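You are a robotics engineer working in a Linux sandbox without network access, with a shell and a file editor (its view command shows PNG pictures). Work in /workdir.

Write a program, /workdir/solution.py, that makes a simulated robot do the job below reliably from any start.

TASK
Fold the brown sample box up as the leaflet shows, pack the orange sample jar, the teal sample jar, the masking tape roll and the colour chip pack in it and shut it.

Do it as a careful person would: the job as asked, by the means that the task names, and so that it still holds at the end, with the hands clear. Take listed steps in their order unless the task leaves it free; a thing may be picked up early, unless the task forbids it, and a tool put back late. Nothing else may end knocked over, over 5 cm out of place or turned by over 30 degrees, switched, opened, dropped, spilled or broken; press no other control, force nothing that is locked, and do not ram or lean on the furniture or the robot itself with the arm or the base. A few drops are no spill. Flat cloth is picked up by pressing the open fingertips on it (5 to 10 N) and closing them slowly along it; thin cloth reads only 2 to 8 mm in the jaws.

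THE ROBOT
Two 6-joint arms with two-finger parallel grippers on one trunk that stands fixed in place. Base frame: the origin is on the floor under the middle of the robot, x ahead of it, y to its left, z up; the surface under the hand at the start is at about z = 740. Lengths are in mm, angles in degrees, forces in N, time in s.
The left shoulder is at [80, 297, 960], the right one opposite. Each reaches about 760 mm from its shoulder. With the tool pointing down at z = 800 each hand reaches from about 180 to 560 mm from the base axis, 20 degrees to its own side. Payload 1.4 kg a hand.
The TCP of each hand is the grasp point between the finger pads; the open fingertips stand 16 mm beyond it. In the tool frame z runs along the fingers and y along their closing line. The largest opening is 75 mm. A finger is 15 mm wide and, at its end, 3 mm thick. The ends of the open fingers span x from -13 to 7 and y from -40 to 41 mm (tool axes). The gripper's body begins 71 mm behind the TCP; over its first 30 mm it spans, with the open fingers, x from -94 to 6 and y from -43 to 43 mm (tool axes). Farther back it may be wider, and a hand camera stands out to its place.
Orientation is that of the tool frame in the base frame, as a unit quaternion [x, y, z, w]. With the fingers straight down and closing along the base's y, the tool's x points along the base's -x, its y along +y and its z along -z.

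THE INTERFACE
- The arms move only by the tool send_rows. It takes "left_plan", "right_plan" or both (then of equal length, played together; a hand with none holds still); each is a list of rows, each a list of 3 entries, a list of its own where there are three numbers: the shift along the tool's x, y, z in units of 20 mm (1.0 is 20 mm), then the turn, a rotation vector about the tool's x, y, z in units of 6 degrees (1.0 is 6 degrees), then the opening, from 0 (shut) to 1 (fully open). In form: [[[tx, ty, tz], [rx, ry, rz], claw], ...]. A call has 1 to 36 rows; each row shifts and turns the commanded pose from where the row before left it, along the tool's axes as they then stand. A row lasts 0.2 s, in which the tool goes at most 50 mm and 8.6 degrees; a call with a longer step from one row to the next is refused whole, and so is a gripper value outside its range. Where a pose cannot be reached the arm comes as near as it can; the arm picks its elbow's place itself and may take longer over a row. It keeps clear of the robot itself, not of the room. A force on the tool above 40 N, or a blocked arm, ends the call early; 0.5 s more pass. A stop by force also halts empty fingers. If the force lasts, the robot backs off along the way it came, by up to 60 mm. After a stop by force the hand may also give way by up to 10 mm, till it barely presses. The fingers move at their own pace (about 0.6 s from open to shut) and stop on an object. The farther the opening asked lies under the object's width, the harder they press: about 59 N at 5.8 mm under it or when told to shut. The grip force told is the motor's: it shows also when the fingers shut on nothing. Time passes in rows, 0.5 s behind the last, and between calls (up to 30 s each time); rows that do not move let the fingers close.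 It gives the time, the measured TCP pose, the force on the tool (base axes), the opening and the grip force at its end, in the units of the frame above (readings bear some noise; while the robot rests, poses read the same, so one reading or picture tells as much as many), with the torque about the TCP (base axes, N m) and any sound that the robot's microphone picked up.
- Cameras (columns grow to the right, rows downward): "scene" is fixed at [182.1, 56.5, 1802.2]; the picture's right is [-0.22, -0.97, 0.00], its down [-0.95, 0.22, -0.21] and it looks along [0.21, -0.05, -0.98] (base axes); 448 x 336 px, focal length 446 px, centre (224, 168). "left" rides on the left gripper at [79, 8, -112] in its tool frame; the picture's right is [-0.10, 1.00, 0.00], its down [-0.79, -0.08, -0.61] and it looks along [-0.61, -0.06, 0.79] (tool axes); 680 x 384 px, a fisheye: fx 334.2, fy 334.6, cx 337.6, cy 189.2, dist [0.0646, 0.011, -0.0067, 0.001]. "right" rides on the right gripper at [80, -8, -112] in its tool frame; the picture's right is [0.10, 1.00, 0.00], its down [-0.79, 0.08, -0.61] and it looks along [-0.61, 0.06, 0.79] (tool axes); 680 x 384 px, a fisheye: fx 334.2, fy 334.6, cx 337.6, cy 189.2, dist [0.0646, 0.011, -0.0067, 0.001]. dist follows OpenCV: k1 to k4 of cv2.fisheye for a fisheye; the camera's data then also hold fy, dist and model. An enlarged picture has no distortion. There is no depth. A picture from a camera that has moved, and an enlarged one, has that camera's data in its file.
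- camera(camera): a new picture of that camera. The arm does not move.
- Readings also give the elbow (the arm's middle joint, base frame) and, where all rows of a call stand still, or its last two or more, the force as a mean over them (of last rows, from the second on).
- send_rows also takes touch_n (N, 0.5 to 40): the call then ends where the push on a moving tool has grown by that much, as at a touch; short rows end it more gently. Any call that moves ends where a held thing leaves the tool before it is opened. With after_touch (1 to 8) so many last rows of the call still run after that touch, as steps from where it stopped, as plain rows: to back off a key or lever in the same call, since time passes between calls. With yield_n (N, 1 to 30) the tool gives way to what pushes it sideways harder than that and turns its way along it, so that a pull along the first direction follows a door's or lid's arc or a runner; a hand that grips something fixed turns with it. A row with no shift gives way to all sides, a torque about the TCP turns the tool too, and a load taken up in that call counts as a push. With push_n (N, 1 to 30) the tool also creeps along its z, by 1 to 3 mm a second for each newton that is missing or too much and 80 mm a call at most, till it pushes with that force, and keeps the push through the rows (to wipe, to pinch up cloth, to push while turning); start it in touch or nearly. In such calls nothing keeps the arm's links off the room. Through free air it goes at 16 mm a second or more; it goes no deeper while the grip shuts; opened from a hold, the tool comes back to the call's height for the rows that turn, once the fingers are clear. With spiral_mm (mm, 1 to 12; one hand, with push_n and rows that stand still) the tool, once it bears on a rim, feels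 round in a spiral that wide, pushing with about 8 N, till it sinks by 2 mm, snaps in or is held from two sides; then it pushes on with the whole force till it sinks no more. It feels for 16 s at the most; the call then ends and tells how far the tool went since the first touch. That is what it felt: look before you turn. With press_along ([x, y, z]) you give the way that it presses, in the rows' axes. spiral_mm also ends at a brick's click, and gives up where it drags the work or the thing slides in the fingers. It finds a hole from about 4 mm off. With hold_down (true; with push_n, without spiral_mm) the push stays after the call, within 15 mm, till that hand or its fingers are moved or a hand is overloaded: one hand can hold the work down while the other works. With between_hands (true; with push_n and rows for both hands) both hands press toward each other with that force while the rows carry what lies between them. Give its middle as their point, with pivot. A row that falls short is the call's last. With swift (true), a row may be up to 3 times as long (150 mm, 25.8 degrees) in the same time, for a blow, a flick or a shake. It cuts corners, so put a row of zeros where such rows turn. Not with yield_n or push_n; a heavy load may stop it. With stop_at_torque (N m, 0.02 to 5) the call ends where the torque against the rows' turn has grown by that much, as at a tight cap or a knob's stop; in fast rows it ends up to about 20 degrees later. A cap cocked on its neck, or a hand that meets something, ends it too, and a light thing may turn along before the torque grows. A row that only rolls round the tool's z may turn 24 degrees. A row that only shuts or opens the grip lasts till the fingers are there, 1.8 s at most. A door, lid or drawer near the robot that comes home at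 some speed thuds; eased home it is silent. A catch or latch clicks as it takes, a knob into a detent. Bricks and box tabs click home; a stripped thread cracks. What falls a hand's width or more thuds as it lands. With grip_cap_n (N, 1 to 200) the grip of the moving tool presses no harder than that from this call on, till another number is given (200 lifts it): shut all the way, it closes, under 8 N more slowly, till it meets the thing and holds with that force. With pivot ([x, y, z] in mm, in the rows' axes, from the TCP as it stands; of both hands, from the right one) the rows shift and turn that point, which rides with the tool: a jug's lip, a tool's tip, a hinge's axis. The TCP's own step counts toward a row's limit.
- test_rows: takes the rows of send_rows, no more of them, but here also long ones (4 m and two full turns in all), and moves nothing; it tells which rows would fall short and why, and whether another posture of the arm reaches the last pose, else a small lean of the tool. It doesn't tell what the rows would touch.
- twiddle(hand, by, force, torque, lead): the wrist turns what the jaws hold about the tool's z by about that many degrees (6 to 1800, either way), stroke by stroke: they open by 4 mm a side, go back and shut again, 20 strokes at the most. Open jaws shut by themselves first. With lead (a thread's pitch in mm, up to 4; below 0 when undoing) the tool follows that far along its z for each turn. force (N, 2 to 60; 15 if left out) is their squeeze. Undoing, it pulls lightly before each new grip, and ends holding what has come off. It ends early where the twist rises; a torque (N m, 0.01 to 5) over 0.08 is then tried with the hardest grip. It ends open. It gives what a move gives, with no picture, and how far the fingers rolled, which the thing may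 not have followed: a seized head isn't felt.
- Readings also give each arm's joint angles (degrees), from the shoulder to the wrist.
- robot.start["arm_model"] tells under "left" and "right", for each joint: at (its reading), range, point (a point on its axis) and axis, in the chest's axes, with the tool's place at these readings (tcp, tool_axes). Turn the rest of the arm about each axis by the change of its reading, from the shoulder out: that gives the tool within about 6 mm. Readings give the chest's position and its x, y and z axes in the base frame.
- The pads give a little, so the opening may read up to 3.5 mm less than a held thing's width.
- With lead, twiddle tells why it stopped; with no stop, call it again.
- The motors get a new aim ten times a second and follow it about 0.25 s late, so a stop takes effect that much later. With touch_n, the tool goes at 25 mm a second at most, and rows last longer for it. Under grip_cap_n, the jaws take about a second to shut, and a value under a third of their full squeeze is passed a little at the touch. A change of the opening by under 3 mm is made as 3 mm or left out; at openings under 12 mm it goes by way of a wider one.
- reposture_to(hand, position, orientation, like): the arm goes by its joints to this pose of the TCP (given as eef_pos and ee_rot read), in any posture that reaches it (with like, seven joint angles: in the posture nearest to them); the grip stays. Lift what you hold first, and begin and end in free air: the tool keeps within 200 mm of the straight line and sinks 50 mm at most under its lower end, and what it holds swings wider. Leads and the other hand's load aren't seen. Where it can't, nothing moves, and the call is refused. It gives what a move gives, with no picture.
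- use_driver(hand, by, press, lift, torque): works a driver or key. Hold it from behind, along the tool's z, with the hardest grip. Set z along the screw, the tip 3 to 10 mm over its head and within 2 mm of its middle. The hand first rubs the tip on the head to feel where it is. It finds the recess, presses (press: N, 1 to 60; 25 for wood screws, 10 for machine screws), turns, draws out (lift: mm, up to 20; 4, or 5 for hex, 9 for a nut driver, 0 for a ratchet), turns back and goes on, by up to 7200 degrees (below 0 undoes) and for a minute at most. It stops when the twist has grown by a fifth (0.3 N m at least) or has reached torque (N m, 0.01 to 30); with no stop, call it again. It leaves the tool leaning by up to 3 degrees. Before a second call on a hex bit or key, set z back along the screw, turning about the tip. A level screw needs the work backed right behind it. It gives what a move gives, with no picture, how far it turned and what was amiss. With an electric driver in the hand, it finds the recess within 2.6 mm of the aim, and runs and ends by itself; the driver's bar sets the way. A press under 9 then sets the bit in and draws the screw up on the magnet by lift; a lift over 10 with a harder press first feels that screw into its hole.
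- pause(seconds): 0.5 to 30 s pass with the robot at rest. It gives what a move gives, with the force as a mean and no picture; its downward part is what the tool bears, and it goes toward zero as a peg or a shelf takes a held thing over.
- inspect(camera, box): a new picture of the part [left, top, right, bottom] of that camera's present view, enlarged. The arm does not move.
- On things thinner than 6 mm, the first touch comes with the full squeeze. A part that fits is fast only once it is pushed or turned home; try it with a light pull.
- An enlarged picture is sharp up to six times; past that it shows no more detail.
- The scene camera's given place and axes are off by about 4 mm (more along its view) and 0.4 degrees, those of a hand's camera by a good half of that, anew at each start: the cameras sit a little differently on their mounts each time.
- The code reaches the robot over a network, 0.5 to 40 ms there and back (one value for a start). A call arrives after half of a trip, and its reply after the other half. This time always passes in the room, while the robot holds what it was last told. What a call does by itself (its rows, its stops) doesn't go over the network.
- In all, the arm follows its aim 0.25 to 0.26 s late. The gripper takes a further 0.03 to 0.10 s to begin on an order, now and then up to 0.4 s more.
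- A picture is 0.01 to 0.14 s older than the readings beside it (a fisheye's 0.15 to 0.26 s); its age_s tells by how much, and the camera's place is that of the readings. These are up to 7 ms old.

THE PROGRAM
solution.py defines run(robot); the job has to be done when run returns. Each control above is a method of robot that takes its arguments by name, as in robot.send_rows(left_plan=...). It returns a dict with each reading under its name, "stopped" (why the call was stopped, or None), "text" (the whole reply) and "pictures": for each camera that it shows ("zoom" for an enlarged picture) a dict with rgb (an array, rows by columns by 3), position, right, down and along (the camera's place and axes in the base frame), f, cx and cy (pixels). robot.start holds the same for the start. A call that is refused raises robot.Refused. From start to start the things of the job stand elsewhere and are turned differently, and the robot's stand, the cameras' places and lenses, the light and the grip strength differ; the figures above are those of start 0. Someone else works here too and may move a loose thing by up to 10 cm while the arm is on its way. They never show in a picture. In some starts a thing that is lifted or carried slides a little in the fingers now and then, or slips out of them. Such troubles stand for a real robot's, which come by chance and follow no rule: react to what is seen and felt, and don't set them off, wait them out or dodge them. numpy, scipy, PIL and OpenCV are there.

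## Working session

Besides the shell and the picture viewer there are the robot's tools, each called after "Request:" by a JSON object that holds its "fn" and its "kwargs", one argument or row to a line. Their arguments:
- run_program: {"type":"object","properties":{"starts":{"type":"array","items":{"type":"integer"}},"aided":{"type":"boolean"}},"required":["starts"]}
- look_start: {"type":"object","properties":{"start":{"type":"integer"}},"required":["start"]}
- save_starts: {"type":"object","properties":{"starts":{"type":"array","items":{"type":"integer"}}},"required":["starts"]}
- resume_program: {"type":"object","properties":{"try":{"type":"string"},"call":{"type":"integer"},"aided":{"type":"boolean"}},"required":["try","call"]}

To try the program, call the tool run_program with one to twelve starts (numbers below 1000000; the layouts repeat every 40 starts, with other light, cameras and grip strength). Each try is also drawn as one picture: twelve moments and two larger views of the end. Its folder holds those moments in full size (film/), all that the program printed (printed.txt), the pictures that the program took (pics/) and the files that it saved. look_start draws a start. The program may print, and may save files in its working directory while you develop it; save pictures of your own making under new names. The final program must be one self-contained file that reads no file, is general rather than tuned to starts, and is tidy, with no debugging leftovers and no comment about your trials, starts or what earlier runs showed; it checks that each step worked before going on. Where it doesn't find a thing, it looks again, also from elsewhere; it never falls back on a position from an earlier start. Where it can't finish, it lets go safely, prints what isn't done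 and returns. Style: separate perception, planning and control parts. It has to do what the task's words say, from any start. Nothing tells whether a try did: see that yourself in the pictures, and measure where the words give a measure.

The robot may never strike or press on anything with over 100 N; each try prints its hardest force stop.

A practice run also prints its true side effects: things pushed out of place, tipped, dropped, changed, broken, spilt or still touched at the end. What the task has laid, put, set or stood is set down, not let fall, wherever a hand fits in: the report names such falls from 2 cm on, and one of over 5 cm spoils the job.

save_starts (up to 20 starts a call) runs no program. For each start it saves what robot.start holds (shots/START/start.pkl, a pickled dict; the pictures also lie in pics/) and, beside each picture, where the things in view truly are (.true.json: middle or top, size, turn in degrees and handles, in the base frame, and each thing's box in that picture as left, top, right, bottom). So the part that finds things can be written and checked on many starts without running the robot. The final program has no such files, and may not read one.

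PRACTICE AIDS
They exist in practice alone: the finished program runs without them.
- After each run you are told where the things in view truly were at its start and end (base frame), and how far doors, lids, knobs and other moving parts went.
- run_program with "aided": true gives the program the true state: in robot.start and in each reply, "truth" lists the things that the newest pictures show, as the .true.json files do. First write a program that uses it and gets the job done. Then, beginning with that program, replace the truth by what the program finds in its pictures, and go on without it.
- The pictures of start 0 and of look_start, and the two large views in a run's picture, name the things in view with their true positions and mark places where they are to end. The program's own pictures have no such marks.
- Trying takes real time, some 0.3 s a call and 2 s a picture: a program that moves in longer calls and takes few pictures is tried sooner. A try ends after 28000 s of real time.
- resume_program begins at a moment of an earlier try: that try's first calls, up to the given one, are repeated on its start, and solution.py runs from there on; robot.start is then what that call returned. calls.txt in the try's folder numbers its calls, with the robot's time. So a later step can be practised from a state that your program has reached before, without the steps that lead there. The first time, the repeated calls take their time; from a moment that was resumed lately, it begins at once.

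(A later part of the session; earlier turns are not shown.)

```bash
cd /workdir && sed -n 1,330p fin/e_planning.py
```

```text
# ---------------------------------------------------------------- planning: the hand's way through the room

PARK = {'left': pose([270, 450, 1000], rot(Y, -15) @ DOWN), 'right': pose([250, -520, 1020], rot(Y, -15) @ DOWN)}


def outward(hand, point):
    """Level direction from an arm's shoulder to a point."""
    return unit([point[0] - 60, point[1] - 300 * SIDE[hand], 0])


def leant(hand, T, lean):
    """The pose with its fingers pointing farther away from the shoulder, their tips kept."""
    tip = apply(T, [0, 0, TIP])
    return about(tip, np.cross(outward(hand, tip), Z), lean) @ T


def eased(hand, T):
    """The pose, leant as far as reaching it takes."""
    return next((leant(hand, T, lean) for lean in range(0, 50, 2) if solve_arm(hand, leant(hand, T, lean))[1] > 2), T)


def route(arm, box, T, jaws):
    """A move through free air to a pose, high enough to pass the box."""
    hand, A = arm.hand, arm.goal.T
    for clear in (90, 140, 190, 240, 290):
        up, over = (eased(hand, pose([*P[:2, 3], max(P[2, 3], TABLE + TIP + clear)], P[:3, :3])) for P in (A, T))
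        first, last = joints(hand, up), joints(hand, over)
        across = []
        for s in np.linspace(0, 1, int(abs(last - first).max() / 8) + 3)[1:]:
            across.append(chain(hand, (1 - s) * first + s * last))
            across[-1][2, 3] = max(across[-1][2, 3], (1 - s) * up[2, 3] + s * over[2, 3])
        if box.clearance(np.array([hand_points(P, OPEN) for P in across])) > 12:
            break
    steps = [Step(up, dwell=int(up[2, 3] > A[2, 3] + 5))] + [Step(P, jaws) for P in across]
    steps[-1].dwell = 1
    return Move(*steps, Step(eased(hand, T), dwell=1), stride=35, turn=8)


class Plan:
    """Moves of one hand that begin in free air, and some kept for later.

    `touches` are the panels that it is meant to meet, `outcome` the angles at which it should leave creases.
    """

    def __init__(self, hand, box, moves, touches=(), cost=0.0, outcome=(), things=(), later=()):
        self.hand, self.moves, self.later, self.cost = hand, moves, later, cost
        self.steps = [step for move in (*moves, *later) for step in move.steps]
        self.poses = np.array([step.T for step in self.steps])
        self.box, self.touches, self.outcome, self.things = box, touches, dict(outcome), things

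    def swept(self):
        """Points on the hand all along the moves."""
        points, width = [], OPEN
        for move in self.moves:
            for step in move.steps:
                width = width if step.jaws is None else step.jaws
                points.append(hand_points(step.T, width))
            width = width if move.jaws is None else move.jaws
        return np.concatenate(points)

    def shortfall(self):
        """How much nearer than is safe the hand comes to other panels and things."""
        return max(0, 3 - self.box.clearance(self.swept, self.touches), *(3 - thing.clearance(self.swept) for thing in self.things))

    def footprint(self):
        """Points round the part of the table that the hand comes down to."""
        low = np.r_[self.swept[self.swept[:, 2] < TABLE + 15], [self.box.at(0, 0)]]
        return low[np.unique([np.argmax(low @ [cos(way), sin(way), 0]) for way in range(0, 360, 45)])]

    def shift(self, D):
        self.box = self.box.changed(D @ self.box.B)
        for step in self.steps:
            step.T = D @ step.T

    def room(self, offset, shifts=np.eye(4)):
        """Room that the arm has along the plan, also if the box stood shifted. Where it presses, it aims well beyond."""
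        aims = self.poses.copy()
        for aim, step, q in zip(aims, self.steps, joints(self.hand, self.poses)):
            if np.linalg.norm(step.wrench[:3]) > 6:
                aim[:] = step.T @ inv(chain(self.hand, q)) @ chain(self.hand, q - offset + 1.15 * give(self.hand, q, step.wrench))
        shifts = shifts[..., None, :, :]
        return np.minimum(room(self.hand, shifts @ self.poses, offset), (body_clearance(shifts @ aims) - 8) / 2).min(-1)

    def rating(self, offset, shifts=np.eye(4)):
        free = self.room(offset, shifts)
        return np.where(free > 0, np.minimum(free, 12), 3 * free - 20) - self.cost - 2 * self.shortfall


def look_pose(arm, box, target, turn, heights):
    """A pose in which a hand's camera sees a point between the fingers, or None if there is none with that turn."""
    hand, mount, (yaw, pitch, roll) = arm.hand, arm.calibration.mount, turn
    for height, lean in itertools.product(heights, (0, 12, 24, 36, -12)):
        R = rot(Z, bearing(*outward(hand, target)[:2])) @ rot(Y, -lean) @ rot(Z, yaw) @ DOWN @ rot(X, roll) @ rot(Y, pitch)
        ray, eye = R @ [-sin(27), 0, cos(27)], R @ (mount[:3, 3] - TIP * Z)
        T = tip_pose(target - eye + ray * (TABLE + height + eye[2] - target[2]) / min(ray[2], -0.3), R)
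        if arm.room(T) > 6 and (T @ mount)[0, 3] > PLATFORM and box.clearance(hand_points(T, OPEN)) > 25:
            return T
    return None


def plan_looks(arm, box, other, loose=(), turns=None, heights=(100, 160, 220)):
    """Poses from which a hand's camera measures the box well, best first."""
    hand, view, prior = arm.hand, copy.copy(arm.view), foreknowledge(loose, ADRIFT if turns else LEVEL)
    poses = box.poses()
    middle = lambda name: apply(poses[name], [*np.mean(PANELS[name][3], 0), 0])
    targets = [middle(name) for name in ('base', 'back', loose[0] if loose else 'front')]
    weights = np.array([1, 1, 1, 3, 3, 3] + [0.5 * (name in loose) for name in HINGES])
    found = []
    for target, turn in itertools.product(targets, turns or itertools.product((-90, -45, 0, 45, 90), (-20, 0, 22), (0,))):
        T = look_pose(arm, box, target, turn, heights)
        if T is None or gap(T, other.goal.T)[0] < 260:
            continue
        view.T = T @ arm.calibration.mount
        J = Marks(view, box, every=3).jacobian()
        doubt = np.sqrt(weights @ np.diag(np.linalg.inv(2 * J.T @ J + prior)))
        found.append((doubt + 0.001 * abs(joints(hand, T) - joints(hand, arm.goal.T)).max(), T))
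    return [T for _, T in sorted(found, key=lambda entry: entry[0])]


def rate_places(box, table, tasks, arms, shifts):
    """How well the arms could do all of some tasks, each a list of plans, if the box were shifted in given ways."""
    rating = np.full(len(shifts), 12.0)
    for plans in tasks:
        low = moved(plans[0].footprint(), shifts)
        pressed = moved(np.array([box.at(0, 0)] + [step.presses for step in plans[0].steps if step.presses is not None]), shifts)
        trespass = np.max([table.edge + 20 - pressed[..., 0].min(1), 12 - abs(low[..., 0].min(1) - table.edge),
                           table.trespass(low)], 0).clip(0)
        rating = np.minimum(rating, np.max([plan.rating(arms[plan.hand].calibration.offset, shifts) for plan in plans], 0) - trespass / 2)
    return rating


def choose_place(box, table, now, soon, arms, turnable):
    """A better place for the box if the tasks to be done now call for one, with an eye to those that come soon."""
    def trespass(shifts):
        corners = box.corners()
        low = corners[corners[:, 2] < TABLE + 45]
        return np.max([table.edge + 3 - moved(corners[:4], shifts)[..., 0].min(1), table.right + 10 - moved(corners, shifts)[..., 1].min(1),
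                       table.trespass(moved(np.r_[low, (low + np.roll(low, 1, 0)) / 2], shifts))], 0).clip(0)

    now, stay = [list(plans) for plans in now], np.eye(4)[None]
    present = (rate_places(box, table, now, arms, stay) - trespass(stay) / 2)[0]
    if present > 7:
        return None
    turns = np.arange(-30, 31, 5) if turnable else box.place[2:]
    places = np.array(list(itertools.product(np.arange(300, 540, 10), np.arange(-340, -40, 10), turns)))
    shifts = np.array([box_pose(*place) for place in places]) @ inv(box.B)
    outside = trespass(shifts)
    places, shifts, outside = (column[outside < outside.min() + 10] for column in (places, shifts, outside))
    rating = rate_places(box, table, now, arms, shifts) - outside / 2
    outlook = rate_places(box, table, [list(plans) for plans in soon], arms, shifts).clip(-30, 9)
    change = abs(places - box.place)
    best = np.argmax(rating + 0.3 * outlook - change @ [0.01, 0.01, 0.03])
    return box_pose(*places[best]) if rating[best] > present + 3 and np.any(change[best] > [5, 5, 2]) else None


def plan_drag(box, B, hand='right'):
    """Both fingertips press on the blank and slide it over the table; that cannot turn it."""
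    shift, press = B[:3, 3] - box.B[:3, 3], 14
    slide = 0.62 * press * shift / (np.linalg.norm(shift) + 3)
    spots = ((0, 0), (-25, -25), (-25, 25)) if hand == 'right' else ((0, -10), (0, 40), (0, 110), (0, 165))
    for spot, yaw, lean in itertools.product(spots, (0, 90, 180, -90), (0, 20)):
        point = box.at(*spot, CARD / 2)
        R = box.B[:3, :3] @ rot(Z, yaw) @ DOWN
        R = max((R @ rot(Y, way * lean) for way in (1, -1)), key=lambda R: R[:, 2] @ outward(hand, point))
        first, last = tip_pose(point, R), tip_pose(point + shift, R)
        pushed = lambda T, force, dwell=0: Step(T, None, force - press * Z, apply(T, TIP * Z), dwell=dwell)
        yield Plan(hand, box, [
            Move(Step(pose(65 * Z) @ first, 60)),
            Move(pose(4 * Z) @ first, settle=2),
            Move(pushed(first, 0), lead=0),
            Move(pushed(first, slide), pushed(last, slide, 2), stride=12),
            Move(pushed(last, 0), last, pose(65 * Z) @ last)], list(PANELS), cost=lean / 5 + max(spot[1] - 25, 0) / 30)


def plan_lift_cloth(box, spot):
    """Pinches up a cloth that lies on the blank. The later moves lay it down again, a little farther from the blank."""
    for yaw, lean in itertools.product((0, 25, -25), (0, 12, 24, 32, 40)):
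        T = leant('right', tip_pose(spot, rot(Z, yaw + bearing(*outward('right', spot)[:2])) @ DOWN), lean)
        above = lambda height, aside=0: pose(height * Z + aside * box.B[:3, 0]) @ T
        yield Plan('right', box, [
            Move(Step(above(80), 50)), Move(above(6), stride=15, settle=2),
            Move(Step(T, None, -6 * Z, spot), lead=0, jaws=0, grip=GENTLE), Move(T, above(70), stride=12)],
            list(PANELS), lean / 6 + abs(yaw) / 25,
            later=[Move(above(50, 35), above(15, 35), stride=12, jaws=50), Move(above(90, 35), stride=15)])


def grasp_pose(box, name, point, camera, lean=0):
    """Hand that comes down the face of a standing panel to take it between the pads."""
    P = box.poses()[name]
    normal = P[:3, 2]
    return tip_pose(apply(P, [*point, 0]), axes(-Z + normal * normal[2], camera * np.cross(Z, normal)) @ rot(Y, lean))


def plan_carry(box, B):
    """Takes a standing side between the pads and slides and turns the box by it."""
    for (side, su), v, camera, lean in itertools.product((('near', -1), ('far', 1)), (0, -30, 35), (1, -1), (0, 15, -15)):
        if box.angles[side] > 60:
            T = grasp_pose(box, side, (su * 124, v), camera, lean)
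            way = [blend(box.B, B, s) @ inv(box.B) @ T for s in (0.25, 0.5, 0.75, 1)]
            yield Plan('right', box, [
                Move(Step(T @ pose(-45 * Z), 36)), Move(T, settle=2, jaws=0),
                Move(*way, stride=12, turn=3, settle=2, jaws=36), Move(way[-1] @ pose(-45 * Z))],
                branch(side), abs(lean) / 5 + abs(v) / 30)


# ---------------------------------------------------------------- planning: folds

class Section:
    """Finger poses in a cut across a level crease: a runs inward from it, roll leans the hand inward."""

    def __init__(self, box, name, along, camera, pitch=0):
        self.c, self.k = box.crease(name, along)
        self.n = np.cross(self.k, Z)
        _, point, axis, outline = PANELS[name]
        self.length = ((np.array(outline) - point) @ np.cross(Z, axis)[:2]).max()
        self.R = rot(self.n, pitch) @ axes(-Z, camera * self.k)
        self.inner = np.sign(self.R[:, 1] @ self.n)

    def spot(self, a, z=0.0):
        return self.c + a * self.n + (CARD / 2 + z) * Z

    def hand(self, tip, roll, width):
        """The pose with the inner fingertip at a point; for the outer one, give a negative width."""
        return tip_pose(tip, rot(self.k, roll) @ self.R, self.inner * width / 2)

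    def stand(self, a, roll, width, z=0.0):
        return self.hand(self.spot(a, z), roll, width)

    def on_panel(self, angle, radius, off=0.0):
        return self.c + rot(self.k, angle) @ (off * Z - radius * self.n)

    def edge(self, angle):
        return self.length * cos(angle), self.length * sin(angle)


def sections(box, name):
    """The cuts at which the right hand may take a panel, each with its cost."""
    along = -238 if 'wing' in name else 0 if name in ('near', 'far') else -15
    for camera, pitch in itertools.product((1, -1), (0, 10, -10)):
        yield Section(box, name, along, camera, pitch), abs(pitch) / 2


def pinch(cut, angle, roll, press, push, moment):
    """One fingertip sits in the crease, the other takes the panel's edge, and the hand rolls inward."""
    lean, flat = -2.8, angle < 8
    reach, height = cut.edge(angle)
    wide, width = min(OPEN, reach + 15), cut.edge(angle - lean)[0] - 4.5
    at = cut.spot(-10 if angle < 4 else 3)
    jaws = lambda r: width - 3.2 * flat * (int(r > 5) + int(r > 22))
    return width, [
        Move(Step(cut.stand(9, lean, wide, height + 22), wide)),
        Move(cut.stand(9, lean, wide, 3), stride=12, settle=1.5),
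        Move(Step(cut.stand(9, lean, wide), None, -19 * Z, at, dwell=1), lead=0, gauged=True),
        Move(Step(cut.stand(-1, lean, width + 2), None, -19 * Z + 0.6 * push * cut.n, at), lead=0, jaws=width, jerky=True),
        Move(*(Step(cut.stand(-2.5, r, width + 2), jaws(r), -press * Z + push * cut.n, cut.spot(-2.5), cut.k * moment * min(1, r / 23))
               for r in np.linspace(0, roll, 7)[1:]), turn=4, lead=0.7)]


PINCHES = ((24, 6.5), (26, 7), (21, 7), (24, 4))


def plan_crease(box, name, forces=PINCHES[0]):
    """Gives a flat panel its first bend, with given forces downward and inward."""
    for (cut, cost), roll in itertools.product(sections(box, name), (41, 35)):
        width, moves = pinch(cut, box.angles[name], roll, *forces, 350)
        moves[-1].wait = 4
        moves.append(Move(Step(cut.stand(-2.5, 0.7 * roll, width + 16), width + 16, -5 * Z, cut.spot(-2.5), dwell=2),
                          cut.stand(5.5, 0.5 * roll, width + 24, 12), Step(cut.stand(7, 0, OPEN, 50), OPEN), turn=4))
        yield Plan('right', box, moves, branch(name) + lineage(name)[1:2], cost + (41 - roll), {name: rest_angle(roll + 2)})


def sprung_back(box, name, held):
    """The angles after a panel was held over; far over, a side's ears are bent back by the blank."""
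    return {name: rest_angle(held) - 2, **{ear: min(box.angles[ear], 135 - held) for ear in branch(name) if ear in EARS}}


def plan_stand(box, name, held):
    """Closes a pinch on a bent panel into a clamp, and holds it over toward an angle."""
    angle, moment = box.angles[name], 300
    for (cut, cost), last in itertools.product(sections(box, name), {held - 90, min(held - 90, 42), min(held - 90, 28)}):
        roll = min(25, last)
        width, moves = pinch(cut, angle, roll, 16, 3, moment)
        depth = cut.edge(angle + 2.5)[1]
        steps = [Step(cut.stand(-2.5, roll, width + 2), width, -4 * Z, cut.spot(-2.5), cut.k * moment)]
        for w in (35, 22, 12, 3):
            turned = roll + bearing(w, depth) + np.degrees(np.arcsin(CARD / np.hypot(w, depth)))
            radius = cut.length - np.sqrt(w * w + depth * depth - CARD ** 2)
            steps.append(Step(cut.hand(cut.on_panel(turned, radius, CARD / 2), roll, w), 0, -3 * Z, cut.c, cut.k * moment))
        steps[-1].dwell = 3
        clamp = lambda r, out=0: cut.hand(cut.on_panel(90 + r, radius + out), r, 0)
        rest = max(rest_angle(90 + last) - 90, -8)
        moves += [Move(*steps, stride=30),
                  Move(*(Step(clamp(r), 0, -4 * Z, cut.c, cut.k * moment) for r in np.linspace(roll, last, 4)[1:]), wait=10),
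                  Move(*(Step(clamp(r), 0, -2 * Z, cut.c) for r in np.linspace(last, rest, 5)[1:]), jaws=50),
                  Move(clamp(rest, 45))]
        short = held - 90 - last
        yield Plan('right', box, moves, branch(name) + lineage(name)[1:2], cost + 4 * (short > 0) + short / 10, sprung_back(box, name, 90 + last))


def plan_overfold(box, name, held):
    """One fingertip pins the parent while the other pushes the standing panel over toward it."""
    press = 24
    for (cut, cost), roll in itertools.product(sections(box, name), (41, 36, 30)):
        a = min(58, cut.length + 8, 70 - cut.edge(box.angles[name])[0])
        pin, radius = cut.spot(a), a * sin(roll) / sin(135 - roll)

        def touch(angle):
            d = cut.on_panel(angle, radius, 1) - pin
            return bearing(-d @ cut.n, d[2]), np.linalg.norm(d)

        def rolled(w):
            """No farther than keeps the outer fingertip on the panel."""
            return min(roll, np.degrees(np.arccos((a * a + w * w - (cut.length - 7) ** 2) / (2 * a * w))))

        last = touch(135)[1] - 3
        moves = [
            Move(Step(cut.stand(a, 3, OPEN, cut.length + 8), OPEN)),
            Move(cut.stand(a, 3, OPEN, 3), stride=15, settle=1.5),
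            Move(Step(cut.stand(a, 3, OPEN), None, -press * Z, pin), lead=0),
            Move(*(Step(cut.stand(a, r, OPEN), None, -press * Z + 7 * r / roll * cut.n, pin, cut.k * 4 * r)
                   for r in np.linspace(3, rolled(OPEN), 4)[1:]), turn=4, lead=0.7),
            Move(*(Step(cut.stand(a, rolled(w), w - 2), w, -press * Z + 9 * cut.n, pin, cut.k * 150)
                   for w in np.linspace(OPEN, last, int((OPEN - last) / 3.5) + 1)[1:]))]
        for r, w in (touch(angle) for angle in np.linspace(135, held, 3)[1:]):
            moves.append(Move(Step(cut.stand(a, r, w), w - 3, -(press + 4) * Z + 9 * cut.n, cut.spot(radius + 5), dwell=2), turn=2))
        moves[-1].wait = 10
```

```bash
cd /workdir && sed -n 330,620p fin/e_planning.py
```

```text
        moves[-1].wait = 10
        moves.append(Move(*(Step(cut.stand(a, r, w), w, -press * Z, pin) for r, w in ((roll, last + 4), (30, 52), (25, 62), (18, OPEN))),
                          Step(cut.stand(a, 5, OPEN), OPEN, -10 * Z, pin), cut.stand(a, 3, OPEN, 5), cut.stand(a, 3, OPEN, 70)))
        yield Plan('right', box, moves, branch(name) + lineage(name)[1:2], cost + (41 - roll) / 2, sprung_back(box, name, held))


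def plan_ear(box, name, held):
    """Clamps an ear from above and twists it round its crease, then sets its side upright again."""
    side, start, press = PANELS[name][0], box.angles[name], 7
    su, sv = np.sign(np.mean(PANELS[name][3], 0))
    c, k = box.crease(name)
    middle = box.at(su * 85, sv * 30)
    for camera, lean, ahead in itertools.product((1, -1), (0, 12, -12), (0, 10, 20)):
        T = grasp_pose(box, name, (su * 124, sv * 120), camera, lean)
        if T[:3, 0] @ (T[:3, 3] - c) > 0:
            T = grasp_pose(box, name, (su * 124, sv * 130), camera, lean)
        turned = lambda angle, tilt=min(box.angles[side], 87): box.carried(name, T, **{name: angle, side: tilt})
        first, rest = start + ahead, rest_angle(held)
        yield Plan('right', box, [
            Move(Step(turned(first, box.angles[side]) @ pose([0, 0, -40]), 36 + ahead)),
            Move(turned(first, box.angles[side]), settle=1, jaws=0),
            Move(*(Step(turned(a), 0, -press * Z, middle, k * 90 * (a > first)) for a in np.linspace(first, held, 18)),
                 turn=8, wait=10),
            Move(*(Step(turned(a), 0, -press * Z * (a > rest + 5), middle) for a in np.linspace(held, rest, 6)[1:]), turn=8),
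            Move(Step(turned(rest, 95), 0, -5 * Z, dwell=2), jaws=36),
            Move(turned(rest, 92) @ pose([0, 0, -45]))], [name, side], abs(lean) / 4 + ahead / 8, {name: rest - 2})


def plan_pin(box):
    """The shut right hand presses the base to the table."""
    spot = box.at(-20, -58, CARD / 2)
    for lean in (0, 12):
        R = box.B[:3, :3] @ rot(X, 10) @ rot(Y, -lean) @ DOWN
        yield Plan('right', box, [
            Move(Step(tip_pose(spot + 65 * Z, R), 0)),
            Move(tip_pose(spot + 3 * Z, R), settle=1.5),
            Move(Step(tip_pose(spot, R), 0, -25 * Z, spot), lead=0)], ['base'], lean / 4)


def plan_raise_front(box, least=76):
    """The left hand's lower finger slips under the tongue and swings it up about the front crease, in to a least radius."""
    for pitch in (10, 0, 20):
        cut = Section(box, 'front', 0, -1, pitch)

        def under(a, z, inward=0, up=0):
            return Step(cut.hand(cut.spot(a, z), -45, -54), 54, inward * cut.n + up * Z, cut.spot(a, z))

        def arc(angle, force=4.5):
            radius = np.interp(angle, (5, 35), (96, least))
            return under(-radius * cos(angle), radius * sin(angle), force * sin(angle) + cos(angle), force * cos(angle))

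        yield Plan('left', box, [
            Move(under(-122, 40)),
            Move(under(-122, 3), settle=1.5),
            Move(under(-97, 3, 1), stride=10),
            Move(*map(arc, (8, 16, 25, 35, 45, 55, 65, 75, 85, 95, 103)), stride=12, wait=8),
            Move(arc(85, 0), arc(70, 0), arc(55, 0), under(-95, 85), under(-115, 95), stride=15)],
            branch('front'), abs(pitch - 10) / 5, {'front': 50})


DOUBLED = {'front': 90, 'inner': 180, 'near': 90, 'far': 90, **dict.fromkeys(EARS[:2], 90)}


def astride(box, pitch, a, z, roll, width, inward=0, down=0):
    """A step of the left hand over the near end of the front wall, given by its inner fingertip."""
    cut = Section(box, 'front', 53 * sin(pitch) / cos(pitch) - 80, -1, pitch)
    return Step(cut.hand(cut.spot(a, z), roll, width), width, inward * cut.n - down * Z, cut.spot(a, z))


def plan_roll_over(box):
    """The outer finger stands the front wall up while the inner one rolls its top and the inner wall over the ears.

    The hand ends on the base with the doubled wall between its pads. Its later moves loosen and renew that hold.
    """
    for pitch in (33, 28):
        at = functools.partial(astride, box, pitch)
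        loosen, *holds = (Move(at(3.4 + width / 2, 8, 0, width, 0, 4), lead=0, wait=1) for width in (13.5, 9.2, 8.2, 10.2))
        yield Plan('left', box, [
            Move(at(-90, 120, -45, 56)), Move(at(-75, 68, -45, 56), settle=2),
            Move(at(-45, 68, -45, 56, 1), at(-5, 72, -45, 56, 2), at(35, 72, -45, 56, 3), stride=10),
            Move(at(34, 53, -30, 42, 3, 2), at(27, 40, -15, 30, 2, 2), at(20, 28, 0, 22, 1, 1), stride=8, turn=4),
            Move(at(11.5, 22, 0, 13, 0, 3), lead=0), Move(at(8, 22, 0, 9.2, 0, 5), lead=0, wait=1),
            Move(at(15, 22, 0, 18, 0, 8), lead=0), Move(at(15, 20, 0, 18, 0, 12), lead=0),
            loosen, holds[0]], branch('front') + ['base', 'near', *EARS[:2]], (33 - pitch) / 2, DOUBLED, later=[loosen, *holds])


def plan_lock(box):
    """The shut right hand comes round the left one onto the far end of the doubled wall.

    Its later moves press ever harder, and the last one takes it back the way it came.
    """
    ridge = box.at(76, 83, 56)
    for roll, pitch in itertools.product((6, 14, 22), (0, 8, 14)):
        R = box.B[:3, :3] @ rot(X, roll) @ rot(Y, -pitch) @ rot(Z, -90) @ DOWN
        T, aside = tip_pose(ridge, R), tip_pose(box.at(85, -45, 100), R)
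        ease, *presses = (Move(Step(T, 0, -force * Z, ridge), lead=0) for force in (10, 32, 35, 37))
        yield Plan('right', box, [Move(Step(aside, 0)), Move(pose(35 * Z) @ T), Move(pose(4 * Z) @ T, settle=1), ease],
                   branch('front') + ['far', *EARS[:2]], abs(roll - 14) / 8 + pitch / 4, later=[ease, *presses, Move(T, pose(35 * Z) @ T, aside)])


# ---------------------------------------------------------------- planning: the lid

AJAR = 27
SHUT = {'back': 88, 'lid': 93, 'flap': 86}
LID_SWINGS = [{'back': back, 'lid': lid, 'flap': 60} for back, lid in ((45, 10), (50, 30), (50, 50), (65, 55), (75, 65), (85, 75))]


def plan_hold(box):
    """The left hand clamps the front wall and keeps the box on the table."""
    for along, pitch in ((-52, 33), (-58, 27), (-40, 38)):
        cut = Section(box, 'front', along, -1, pitch)
        T = cut.hand(cut.spot(3.4, 25), 0, 0)
        yield Plan('left', box, [Move(Step(T @ pose(-45 * Z), 40)), Move(T, settle=1.5, jaws=0),
                                 Move(Step(T, 0, -16 * Z), lead=0)], branch('front') + list(EARS[:2]), abs(pitch - 33) / 3)


def plan_lift_lid(box):
    """Takes the tuck flap between the pads and swings the back wall up by it, pulling so that the lid stays straight."""
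    hinge = box.crease('back')[0]
    for camera, lean, top in itertools.product((1, -1), (0, 10, -10, 20, -20), (72, 66)):
        T = grasp_pose(box, 'flap', (-10, -326), camera, lean)

        def swung(angle, pull=3.5):
            P = box.carried('flap', T, back=angle, lid=box.angles['lid'] * (1 - angle / top / 2))
            return Step(P, None, pull * unit(P[:3, 3] - hinge))

        rest = rest_angle(top) - 5
        yield Plan('right', box, [
            Move(Step(T @ pose(-40 * Z), 36)), Move(T, settle=1.5, jaws=0),
            Move(*map(swung, np.linspace(box.angles['back'], top, 12)[1:]), wait=10),
            Move(*map(swung, np.linspace(top, rest, 5)[1:], (3, 2, 1, 0)), jaws=36), Move(swung(rest, 0).T @ pose(-40 * Z))],
            branch('back'), abs(lean) / 10 + (72 - top) / 3, {'back': rest - 7})


def plan_push_lid(box):
    """The shut right hand pushes the lid from behind, ever nearer to its crease, till the back wall stands against the ears."""
    def behind(total, force=0, radius=None, off=0):
        P = box.changed(back=min(total, 90), lid=max(total - 90, 0)).poses()['lid']
        tip = apply(P, [0, -139.3 - (radius or np.interp(total, (50, 80), (135, 100))), -3.5 - off])
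        tilt = np.interp(total, (70, 90, 110), (55, 50, 40))
        return Step(tip_pose(tip, box.B[:3, :3] @ rot(X, tilt) @ rot(Y, -pitch) @ DOWN), 0, force * P[:3, 2], tip)

    start = box.angles['back'] + box.angles['lid']
    for pitch in (20, 10, 30):
        yield Plan('right', box, [
            Move(behind(start - 3, 0, 215, 12)),
            Move(behind(start - 3, 0, 175, 4), behind(start), stride=15),
            Move(*(behind(total, 2.5) for total in np.linspace(start, 104, 7)[1:]), stride=15, wait=10),
            Move(*map(behind, (90, 70, 50)), behind(44, 0, 215, 12), stride=15)],
            branch('back'), abs(pitch - 20) / 5, {'back': 40})


def plan_backstop(box):
    """The left hand's lower fingertip stands on the table and its upper one keeps the box from sliding."""
    for pitch in (20, 10, 30):
        cut = Section(box, 'front', 0, -1, pitch)
        foot = cut.spot(-50, -CARD)
        T = cut.hand(foot, -45, -60)
        yield Plan('left', box, [
            Move(Step(pose(40 * Z - 25 * cut.n) @ T, 60)), Move(pose(3 * Z) @ T, stride=12, settle=1.5),
            Move(Step(T, 60, -14 * Z, foot), lead=0)], branch('front'), abs(pitch - 20) / 5)


def corner(box, pitch, opening, push=1.0, back=0):
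    """The open right hand astride the lid's crease: its upper tip on the lid, its lower one behind the back wall."""
    P, v = box.changed(back=90, lid=90 - opening).poses()['lid'], box.B[:3, 1]
    upper = apply(P, [0, -139.3 - 62, -CARD / 2])
    across = upper - box.at(0, -88.5, 40)
    R = (box.B[:3, :3] @ rot(X, min(bearing(across @ v, across[2]), 58))
         @ rot(Y, -pitch - np.interp(opening, (20, 70), (0, 10))) @ DOWN)
    return Step(tip_pose(upper - back * v, R, np.sign(R[:, 1] @ v) * (OPEN / 2 + 1)), OPEN, 6.1 * push * P[:3, 2], upper)


def plan_lower_lid(box):
    """Folds the lid down till the tuck flap hangs over the front wall.

    Its later moves press the lid home and leave it, or else open it again; before that they dip the flap in, ever harder.
    """
    behind = -86.6 - apply(inv(box.B) @ box.poses()['lid'], [[0, -139.3, 0], [0, -235, 0]])[:, 1].min()
    away = pose(30 * Z - 15 * box.B[:3, 1])
    for pitch in (10, 20, 0):
        at = functools.partial(corner, box, pitch)
        low = at(90, 0, behind + 8)
        yield Plan('right', box, [
            Move(Step(low.T @ pose(-80 * Z), OPEN)), Move(low, stride=15),
            Move(*map(at, (90, 75, 60, 47, 36)), at(AJAR, 0.6), stride=10, settle=2)],
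            branch('back') + ['near', 'far', *EARS], abs(pitch - 10) / 5, later=[
                Move(at(18), at(10, 1.3), stride=5, wait=1), *(Move(at(10, push), wait=1) for push in (1.8, 2.3, 2.8, 3.3)),
                Move(at(5, 1.3), at(0, 1.5), stride=5, wait=10),
                Move(at(0, 0), away @ at(0).T, away @ away @ away @ at(0).T, stride=6),
                Move(*(at(opening, 0.5) for opening in (36, 47, 60, 75)), at(90, 0), at(90, 0, 60), stride=10)])


def plan_press_lid(box):
    """The shut right hand presses the lid home behind its tuck flap."""
    spot = apply(box.poses()['lid'], [0, -280, -CARD / 2])
    home = box.at(0, 54, 48)
    for yaw, lean in itertools.product((0, 90, -90), (0, 15)):
        R = leant('right', pose(spot, box.B[:3, :3] @ rot(Z, yaw) @ DOWN), lean)[:3, :3]
        T = tip_pose(home, R)
        yield Plan('right', box, [Move(Step(tip_pose(spot + 60 * Z, R), 0)), Move(tip_pose(spot + 8 * Z, R)),
                                  Move(Step(T, 0, -7 * Z, home), stride=8, wait=5), Move(T, pose(70 * Z) @ T, stride=12)],
                   list(PANELS), lean / 5, SHUT)


def wedge(box, v, z, inward=0, down=0):
    """The shut left hand with its inner face upright before the tuck flap."""
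    tip = box.at(0, v, z)
    return Step(Section(box, 'front', 0, -1, 20).hand(tip, -20, 0), 0, -inward * box.B[:3, 1] - down * Z, tip)


def plan_wedge(box):
    yield Plan('left', box, [Move(wedge(box, 125, 66)), Move(wedge(box, 76, 60, 4))], list(PANELS))


# ---------------------------------------------------------------- planning: packing

PITCHES = (0, 20, 26, 32, 38, -10)
GENTLE = 12


def grip_cost(hand, pitch):
    return max(pitch / 15, -pitch / 7) + 2 * (hand == 'right')


def grip_pose(thing, pitch):
    """The hand round a thing, closing across its width."""
    R = rot(Y, -pitch) @ DOWN
    return thing.T @ pose(13 * Z - R @ [-3, 0, TIP - 8], R)


def plan_pick(box, table, hand, thing, pitch, others):
    """Grips a thing, with the fingertips well away from the tray's rim. The later move lifts it."""
    wide = thing.width + 22
    for turn in range(0, 360, 20 if thing.round else 180):
        T = grip_pose(thing.placed(thing.T @ pose(R=rot(Z, turn))), pitch)
        from_rim = abs(table.from_tray(apply(T, [[0, wide / 2, TIP], [0, -wide / 2, TIP]])) + 8).min()
        yield Plan(hand, box, [Move(Step(pose(60 * Z) @ T, wide)), Move(T, stride=15, settle=1.5, jaws=0, grip=GENTLE)],
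                   ['base'], grip_cost(hand, pitch) + max(14 - from_rim, 0) / 3, things=[table, *others],
                   later=[Move(pose(60 * Z) @ T, stride=15)])


def set_down(thing, T):
    release = thing.width + 12
    return [Move(pose(75 * Z) @ T), Move(pose(3 * Z) @ T, stride=15, settle=1.5),
            Move(Step(T, None, -1.5 * Z), lead=0, jaws=release, grip=GENTLE), Move(Step(T, release), pose(75 * Z) @ T, stride=15)]


def plan_place(box, hand, thing, pitch, others):
    for turn in range(0, 360, 20):
        T = grip_pose(thing.placed(box.B @ pose([*thing.spot, CARD / 2], rot(Z, turn))), pitch)
        yield Plan(hand, box, set_down(thing, T), ['base'], grip_cost(hand, pitch), things=others)


# ---------------------------------------------------------------- planning: what the arms will have to reach

def forecast_walls(box):
    up = box.changed(near=89, far=89)
    if box.angles['far'] < 60:
        return [plan_crease(box, 'far'), plan_stand(box.changed(far=18), 'far', 148)]
    return [plan_overfold(up.changed(near=78), 'near', 148), plan_crease(up, 'inner'), *forecast_ears(up)]


def forecast_ears(box):
    tasks = [plan_ear(box, ear, 146) for ear in EARS if box.angles[ear] < 80]
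    return [plan_raise_front(box), *tasks] if box.angles['front'] < 80 else tasks


def forecast_front(box):
    return [plan_pin(box), plan_roll_over(box.changed(front=50)), plan_lock(box.changed(**DOUBLED))]


def forecast_wings(box):
    up = box.changed(**{'near wing': 88, 'far wing': 88})
    tasks = [plan_crease(up, 'flap'), plan_stand(up.changed(flap=18), 'flap', 100)]
    if box.angles['far wing'] < 80:
        tasks.append(plan_stand(box.changed(**{'far wing': 18}), 'far wing', 149))
    if box.angles['near wing'] < 80:
        tasks += [plan_crease(box, 'near wing'), plan_overfold(up.changed(**{'near wing': 78}), 'near wing', 149)]
    return tasks


def forecast_lid(box):
    return [plan_hold(box), plan_lift_lid(box), plan_push_lid(box.changed(back=35))]


def forecast_closing(box):
    return [plan_backstop(box), plan_lower_lid(box), plan_wedge(box)]
```

```bash
cd /workdir && cat fin/d_control.py
```

```text
# ---------------------------------------------------------------- control

STIFFNESS = np.array([80, 80, 80, 20, 10, 10.0])
FRICTION = np.array([0.18, 1.1, 0.6, 0.55, 0.6, 0.6])
STRAIGHT = 17.0
EMPTY = 12.0


class Stopped(Failure):
    """An arm met something that it should not have."""


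class Dropped(Failure):
    """A thing slipped out of the fingers."""


def give(hand, q, wrench):
    """By how many degrees the joints yield when the tool exerts a wrench."""
    return np.degrees(joint_torques(hand, q, wrench) / STIFFNESS)


class Step:
    """A true tool pose, a jaw opening and the wrench that the tool is to exert there."""

    def __init__(self, T, jaws=None, force=(0, 0, 0), at=None, moment=(0, 0, 0), dwell=0):
        lever = np.zeros(3) if at is None else at - T[:3, 3]
        self.T, self.jaws, self.dwell = T, jaws, dwell
        self.presses = at if force[2] < -5 else None
        self.wrench = np.r_[force, np.cross(lever, force) + moment]


class Move:
    """Steps made in one go. Then, in this order, the arm may settle, work its jaws and wait.

    A gauged move compares the force felt with the one meant, and makes up for the arm's give till it stops pressing.
    A jerky move is one in which pressing fingertips slide; if that trips the force limit, it is made once more.
    """

    def __init__(self, *steps, stride=25, turn=5, lead=1.0, settle=0, jaws=None, grip=200, wait=0, gauged=False, jerky=False):
        self.steps = [step if isinstance(step, Step) else Step(step) for step in steps]
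        self.stride, self.turn, self.lead, self.gauged, self.jerky = stride, turn, lead, gauged, jerky
        self.settle, self.jaws, self.grip, self.wait = settle, jaws, grip, wait


class Arm:
    """Turns true tool poses into rows for one soft arm: its aim leads the goal by the joints' give and friction."""

    def __init__(self, hand, start):
        self.hand = hand
        self.update(start)
        self.calibration = Calibration(hand, inv(self.read) @ View(start['pictures'][hand]).T)
        self.view = self.calibration.correct(start['pictures'][hand], OPEN)
        self.jaws, self.adrift, self.load = min(self.width, OPEN), False, None
        self.resync()

    def update(self, reply):
        get = lambda key: reply[f'{self.hand}_{key}']
        self.read = pose(get('eef_pos'), Rotation.from_quat(get('ee_rot')).as_matrix())
        self.width, self.grip = get('width'), get('finger_force')
        self.force, self.posture = np.array(get('ft_force')), list(get('joint angles'))

    def resync(self):
        self.aim, self.goal, self.trim, self.gain = self.read, Step(self.at), np.zeros(6), 1.0

    @property
    def at(self):
        return chain(self.hand, joints(self.hand, self.read) + self.calibration.offset)

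    @property
    def lag(self):
        """How far above its goal the point is with which the tool presses down."""
        return apply(self.at @ inv(self.goal.T), self.goal.presses)[2] - self.goal.presses[2]

    def room(self, T):
        return room(self.hand, T, self.calibration.offset)

    def command(self, q, wrench):
        q = q - self.calibration.offset + self.trim + give(self.hand, q, self.gain * wrench)
        q[1:4] += max(STRAIGHT - q[2], 0) * np.array([-0.5, 1, -0.5])
        return chain(self.hand, np.clip(q, *LIMITS.T))

    def aims(self, move):
        aims, last = [], joints(self.hand, self.goal.T)
        for step in move.steps:
            self.jaws = self.jaws if step.jaws is None else float(np.clip(step.jaws, 0, OPEN))
            far, angle = gap(self.goal.T, step.T)
            push = np.linalg.norm(step.wrench[:3] - self.goal.wrench[:3])
            count = int(np.ceil(max(far / move.stride, angle / move.turn, push / 5, 0.1)))
            shares = np.arange(1, count + 1) / count
            if move.settle and step is move.steps[-1] and far > 12:
                shares = np.r_[shares * (far - 9), far - 6, far - 3, far] / far
            for s in shares:
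                q = joints(self.hand, blend(self.goal.T, step.T, s))
                self.trim = np.clip(self.trim + 3 * (q - last), -move.lead * FRICTION, move.lead * FRICTION)
                aims.append((self.command(q, (1 - s) * self.goal.wrench + s * step.wrench), self.jaws))
                last = q
            aims += aims[-1:] * step.dwell
            self.goal, self.gain = step, self.gain if step.wrench.any() else 1.0
        return aims

    def correction(self):
        """Aims that overcome the friction which keeps the joints short of the goal."""
        q = joints(self.hand, self.goal.T)
        error = q - joints(self.hand, self.at)
        held = joints(self.hand, self.aim) - joints(self.hand, self.read)
        way = np.sign(error)
        self.trim = np.where(abs(error) > 0.08, way * np.maximum(0.85 * FRICTION, way * held), 0.5 * held)
        return [(self.command(q, self.goal.wrench), self.jaws)] * 2

    def rows(self, aims):
        """Up to a call's worth of rows, each with its aim and the number of aims reached by then."""
        rows, last = [], self.aim
        for index, (T, jaws) in enumerate(aims):
            far, angle = gap(last, T)
            count, first = int(np.ceil(max(far / 48, angle / 8.3, 0.1))), last
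            for s in np.arange(1, count + 1) / count:
                aim = blend(first, T, s)
                D, last = inv(last) @ aim, aim
                row = [(D[:3, 3] / 20).tolist(), (rotvec(D[:3, :3]) / 6).tolist(), jaws / OPEN]
                rows.append((row, aim, index + int(s == 1)))
        return rows[:36]


class Rig:
    """Both arms, the cameras and the microphone."""

    def __init__(self, robot):
        self.robot, self.clicks = robot, 0
        self.arms = {hand: Arm(hand, robot.start) for hand in SIDE}
        self.scene = View(robot.start['pictures']['scene'])

    def call(self, control, **arguments):
        try:
            reply = getattr(self.robot, control)(**arguments)
        except self.robot.Refused as refusal:
            for arm in self.arms.values():
                arm.goal = Step(arm.at)
            raise Stopped(f'{control} was refused: {refusal}')
        if 'left_eef_pos' in reply:
            for arm in self.arms.values():
                arm.update(reply)
        self.clicks += sum(line.count('click') for line in reply['text'].split('\n') if line.startswith('heard'))
        return reply

    def send(self, arm, aims, **options):
        """Plays aims. A stop takes both arms' aims back to where they are; a change in the grip is no reason to end."""
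        other = next(other for other in self.arms.values() if other is not arm)
        while aims:
            rows, targets, done = zip(*arm.rows(aims))
            reply = self.call('send_rows', **{arm.hand + '_plan': list(rows)}, **options)
            stopped = reply['stopped'] or ('would meet' in reply['text'] and 'it would have met the robot') or ''
            arm.adrift |= bool(stopped) or 'out of reach' in reply['text']
            eased_grip = 'held thing left' in stopped
            if arm.load and eased_grip:
                self.call('pause', seconds=2)
            dropped = arm.load and (arm.width < EMPTY or arm.grip < 2)
            if dropped or stopped and not eased_grip:
                arm.resync()
            else:
                arm.aim = arm.read if stopped else targets[-1]
            if reply['stopped']:
                self.restore(other, keep=eased_grip or f'({other.hand} hand)' not in reply['text'])
            if dropped:
                thing, arm.load = arm.load, None
                raise Dropped(f'the {thing.name} slipped out of the fingers')
            if stopped and not eased_grip:
                raise Stopped(f'the {arm.hand} arm was stopped: {stopped}')
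            row = re.search(r'stopped in row (\d+)', reply['text'])
            aims = aims[min(done[int(row[1]) - 1 if row else -1], len(aims) - 1) if stopped else done[-1]:]

    def restore(self, arm, keep):
        """After the other arm's stop, an arm that was holding the box presses again."""
        pressing, arm.aim, arm.adrift = arm.aim, arm.read, True
        if keep and arm.goal.wrench.any():
            self.send(arm, [(blend(arm.read, pressing, 0.5), arm.jaws), (pressing, arm.jaws)])
        else:
            arm.resync()

    def make(self, arm, move):
        self.send(arm, arm.aims(move))
        for _ in range(3 if move.settle else 0):
            if gap(arm.at, arm.goal.T)[0] > move.settle:
                self.send(arm, arm.correction())
        if move.gauged:
            meant = arm.goal.wrench[:3]
            arm.gain = np.clip(arm.gain * (meant @ meant) / max(-arm.force @ meant, 1), 0.9, 1.5)
        if move.jaws is not None:
            arm.jaws, arm.load = float(move.jaws), None
            self.send(arm, [(arm.aim, arm.jaws)], grip_cap_n=move.grip)
        if move.wait:
            self.call('pause', seconds=move.wait)

    def perform(self, hand, *moves):
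        for move in moves:
            try:
                self.make(self.arms[hand], move)
            except Stopped:
                if not move.jerky:
                    raise
                self.make(self.arms[hand], move)

    def anchor(self, hand):
        """In free air: gives the arm a known aim again after it fell short of one."""
        arm = self.arms[hand]
        if arm.adrift:
            T = arm.read
            self.call('reposture_to', hand=hand, position=T[:3, 3].tolist(), like=arm.posture,
                      orientation=Rotation.from_matrix(T[:3, :3]).as_quat().tolist())
            arm.resync()
            arm.aim, arm.adrift = T, False

    def look(self, camera):
        """A view taken once the arms have come to rest, without what they hide."""
        self.call('pause', seconds=0.9)
        picture, own = self.call('camera', camera=camera)['pictures'][camera], self.arms.get(camera)
        view = own.calibration.correct(picture, own.width) if own else View(picture, self.scene.cast)
        for arm in self.arms.values():
            if arm.load:
                view.hide(apply(arm.at, [[0, 0, 8]]), 0.65 * arm.load.length)
            if arm is not own:
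                elbow, wrist = linkage(arm.hand, joints(arm.hand, arm.at))[1][2:4]
                view.hide(hand_points(arm.at, arm.width), 11)
                view.hide(np.linspace(elbow, wrist, 10), 40)
        return view
```

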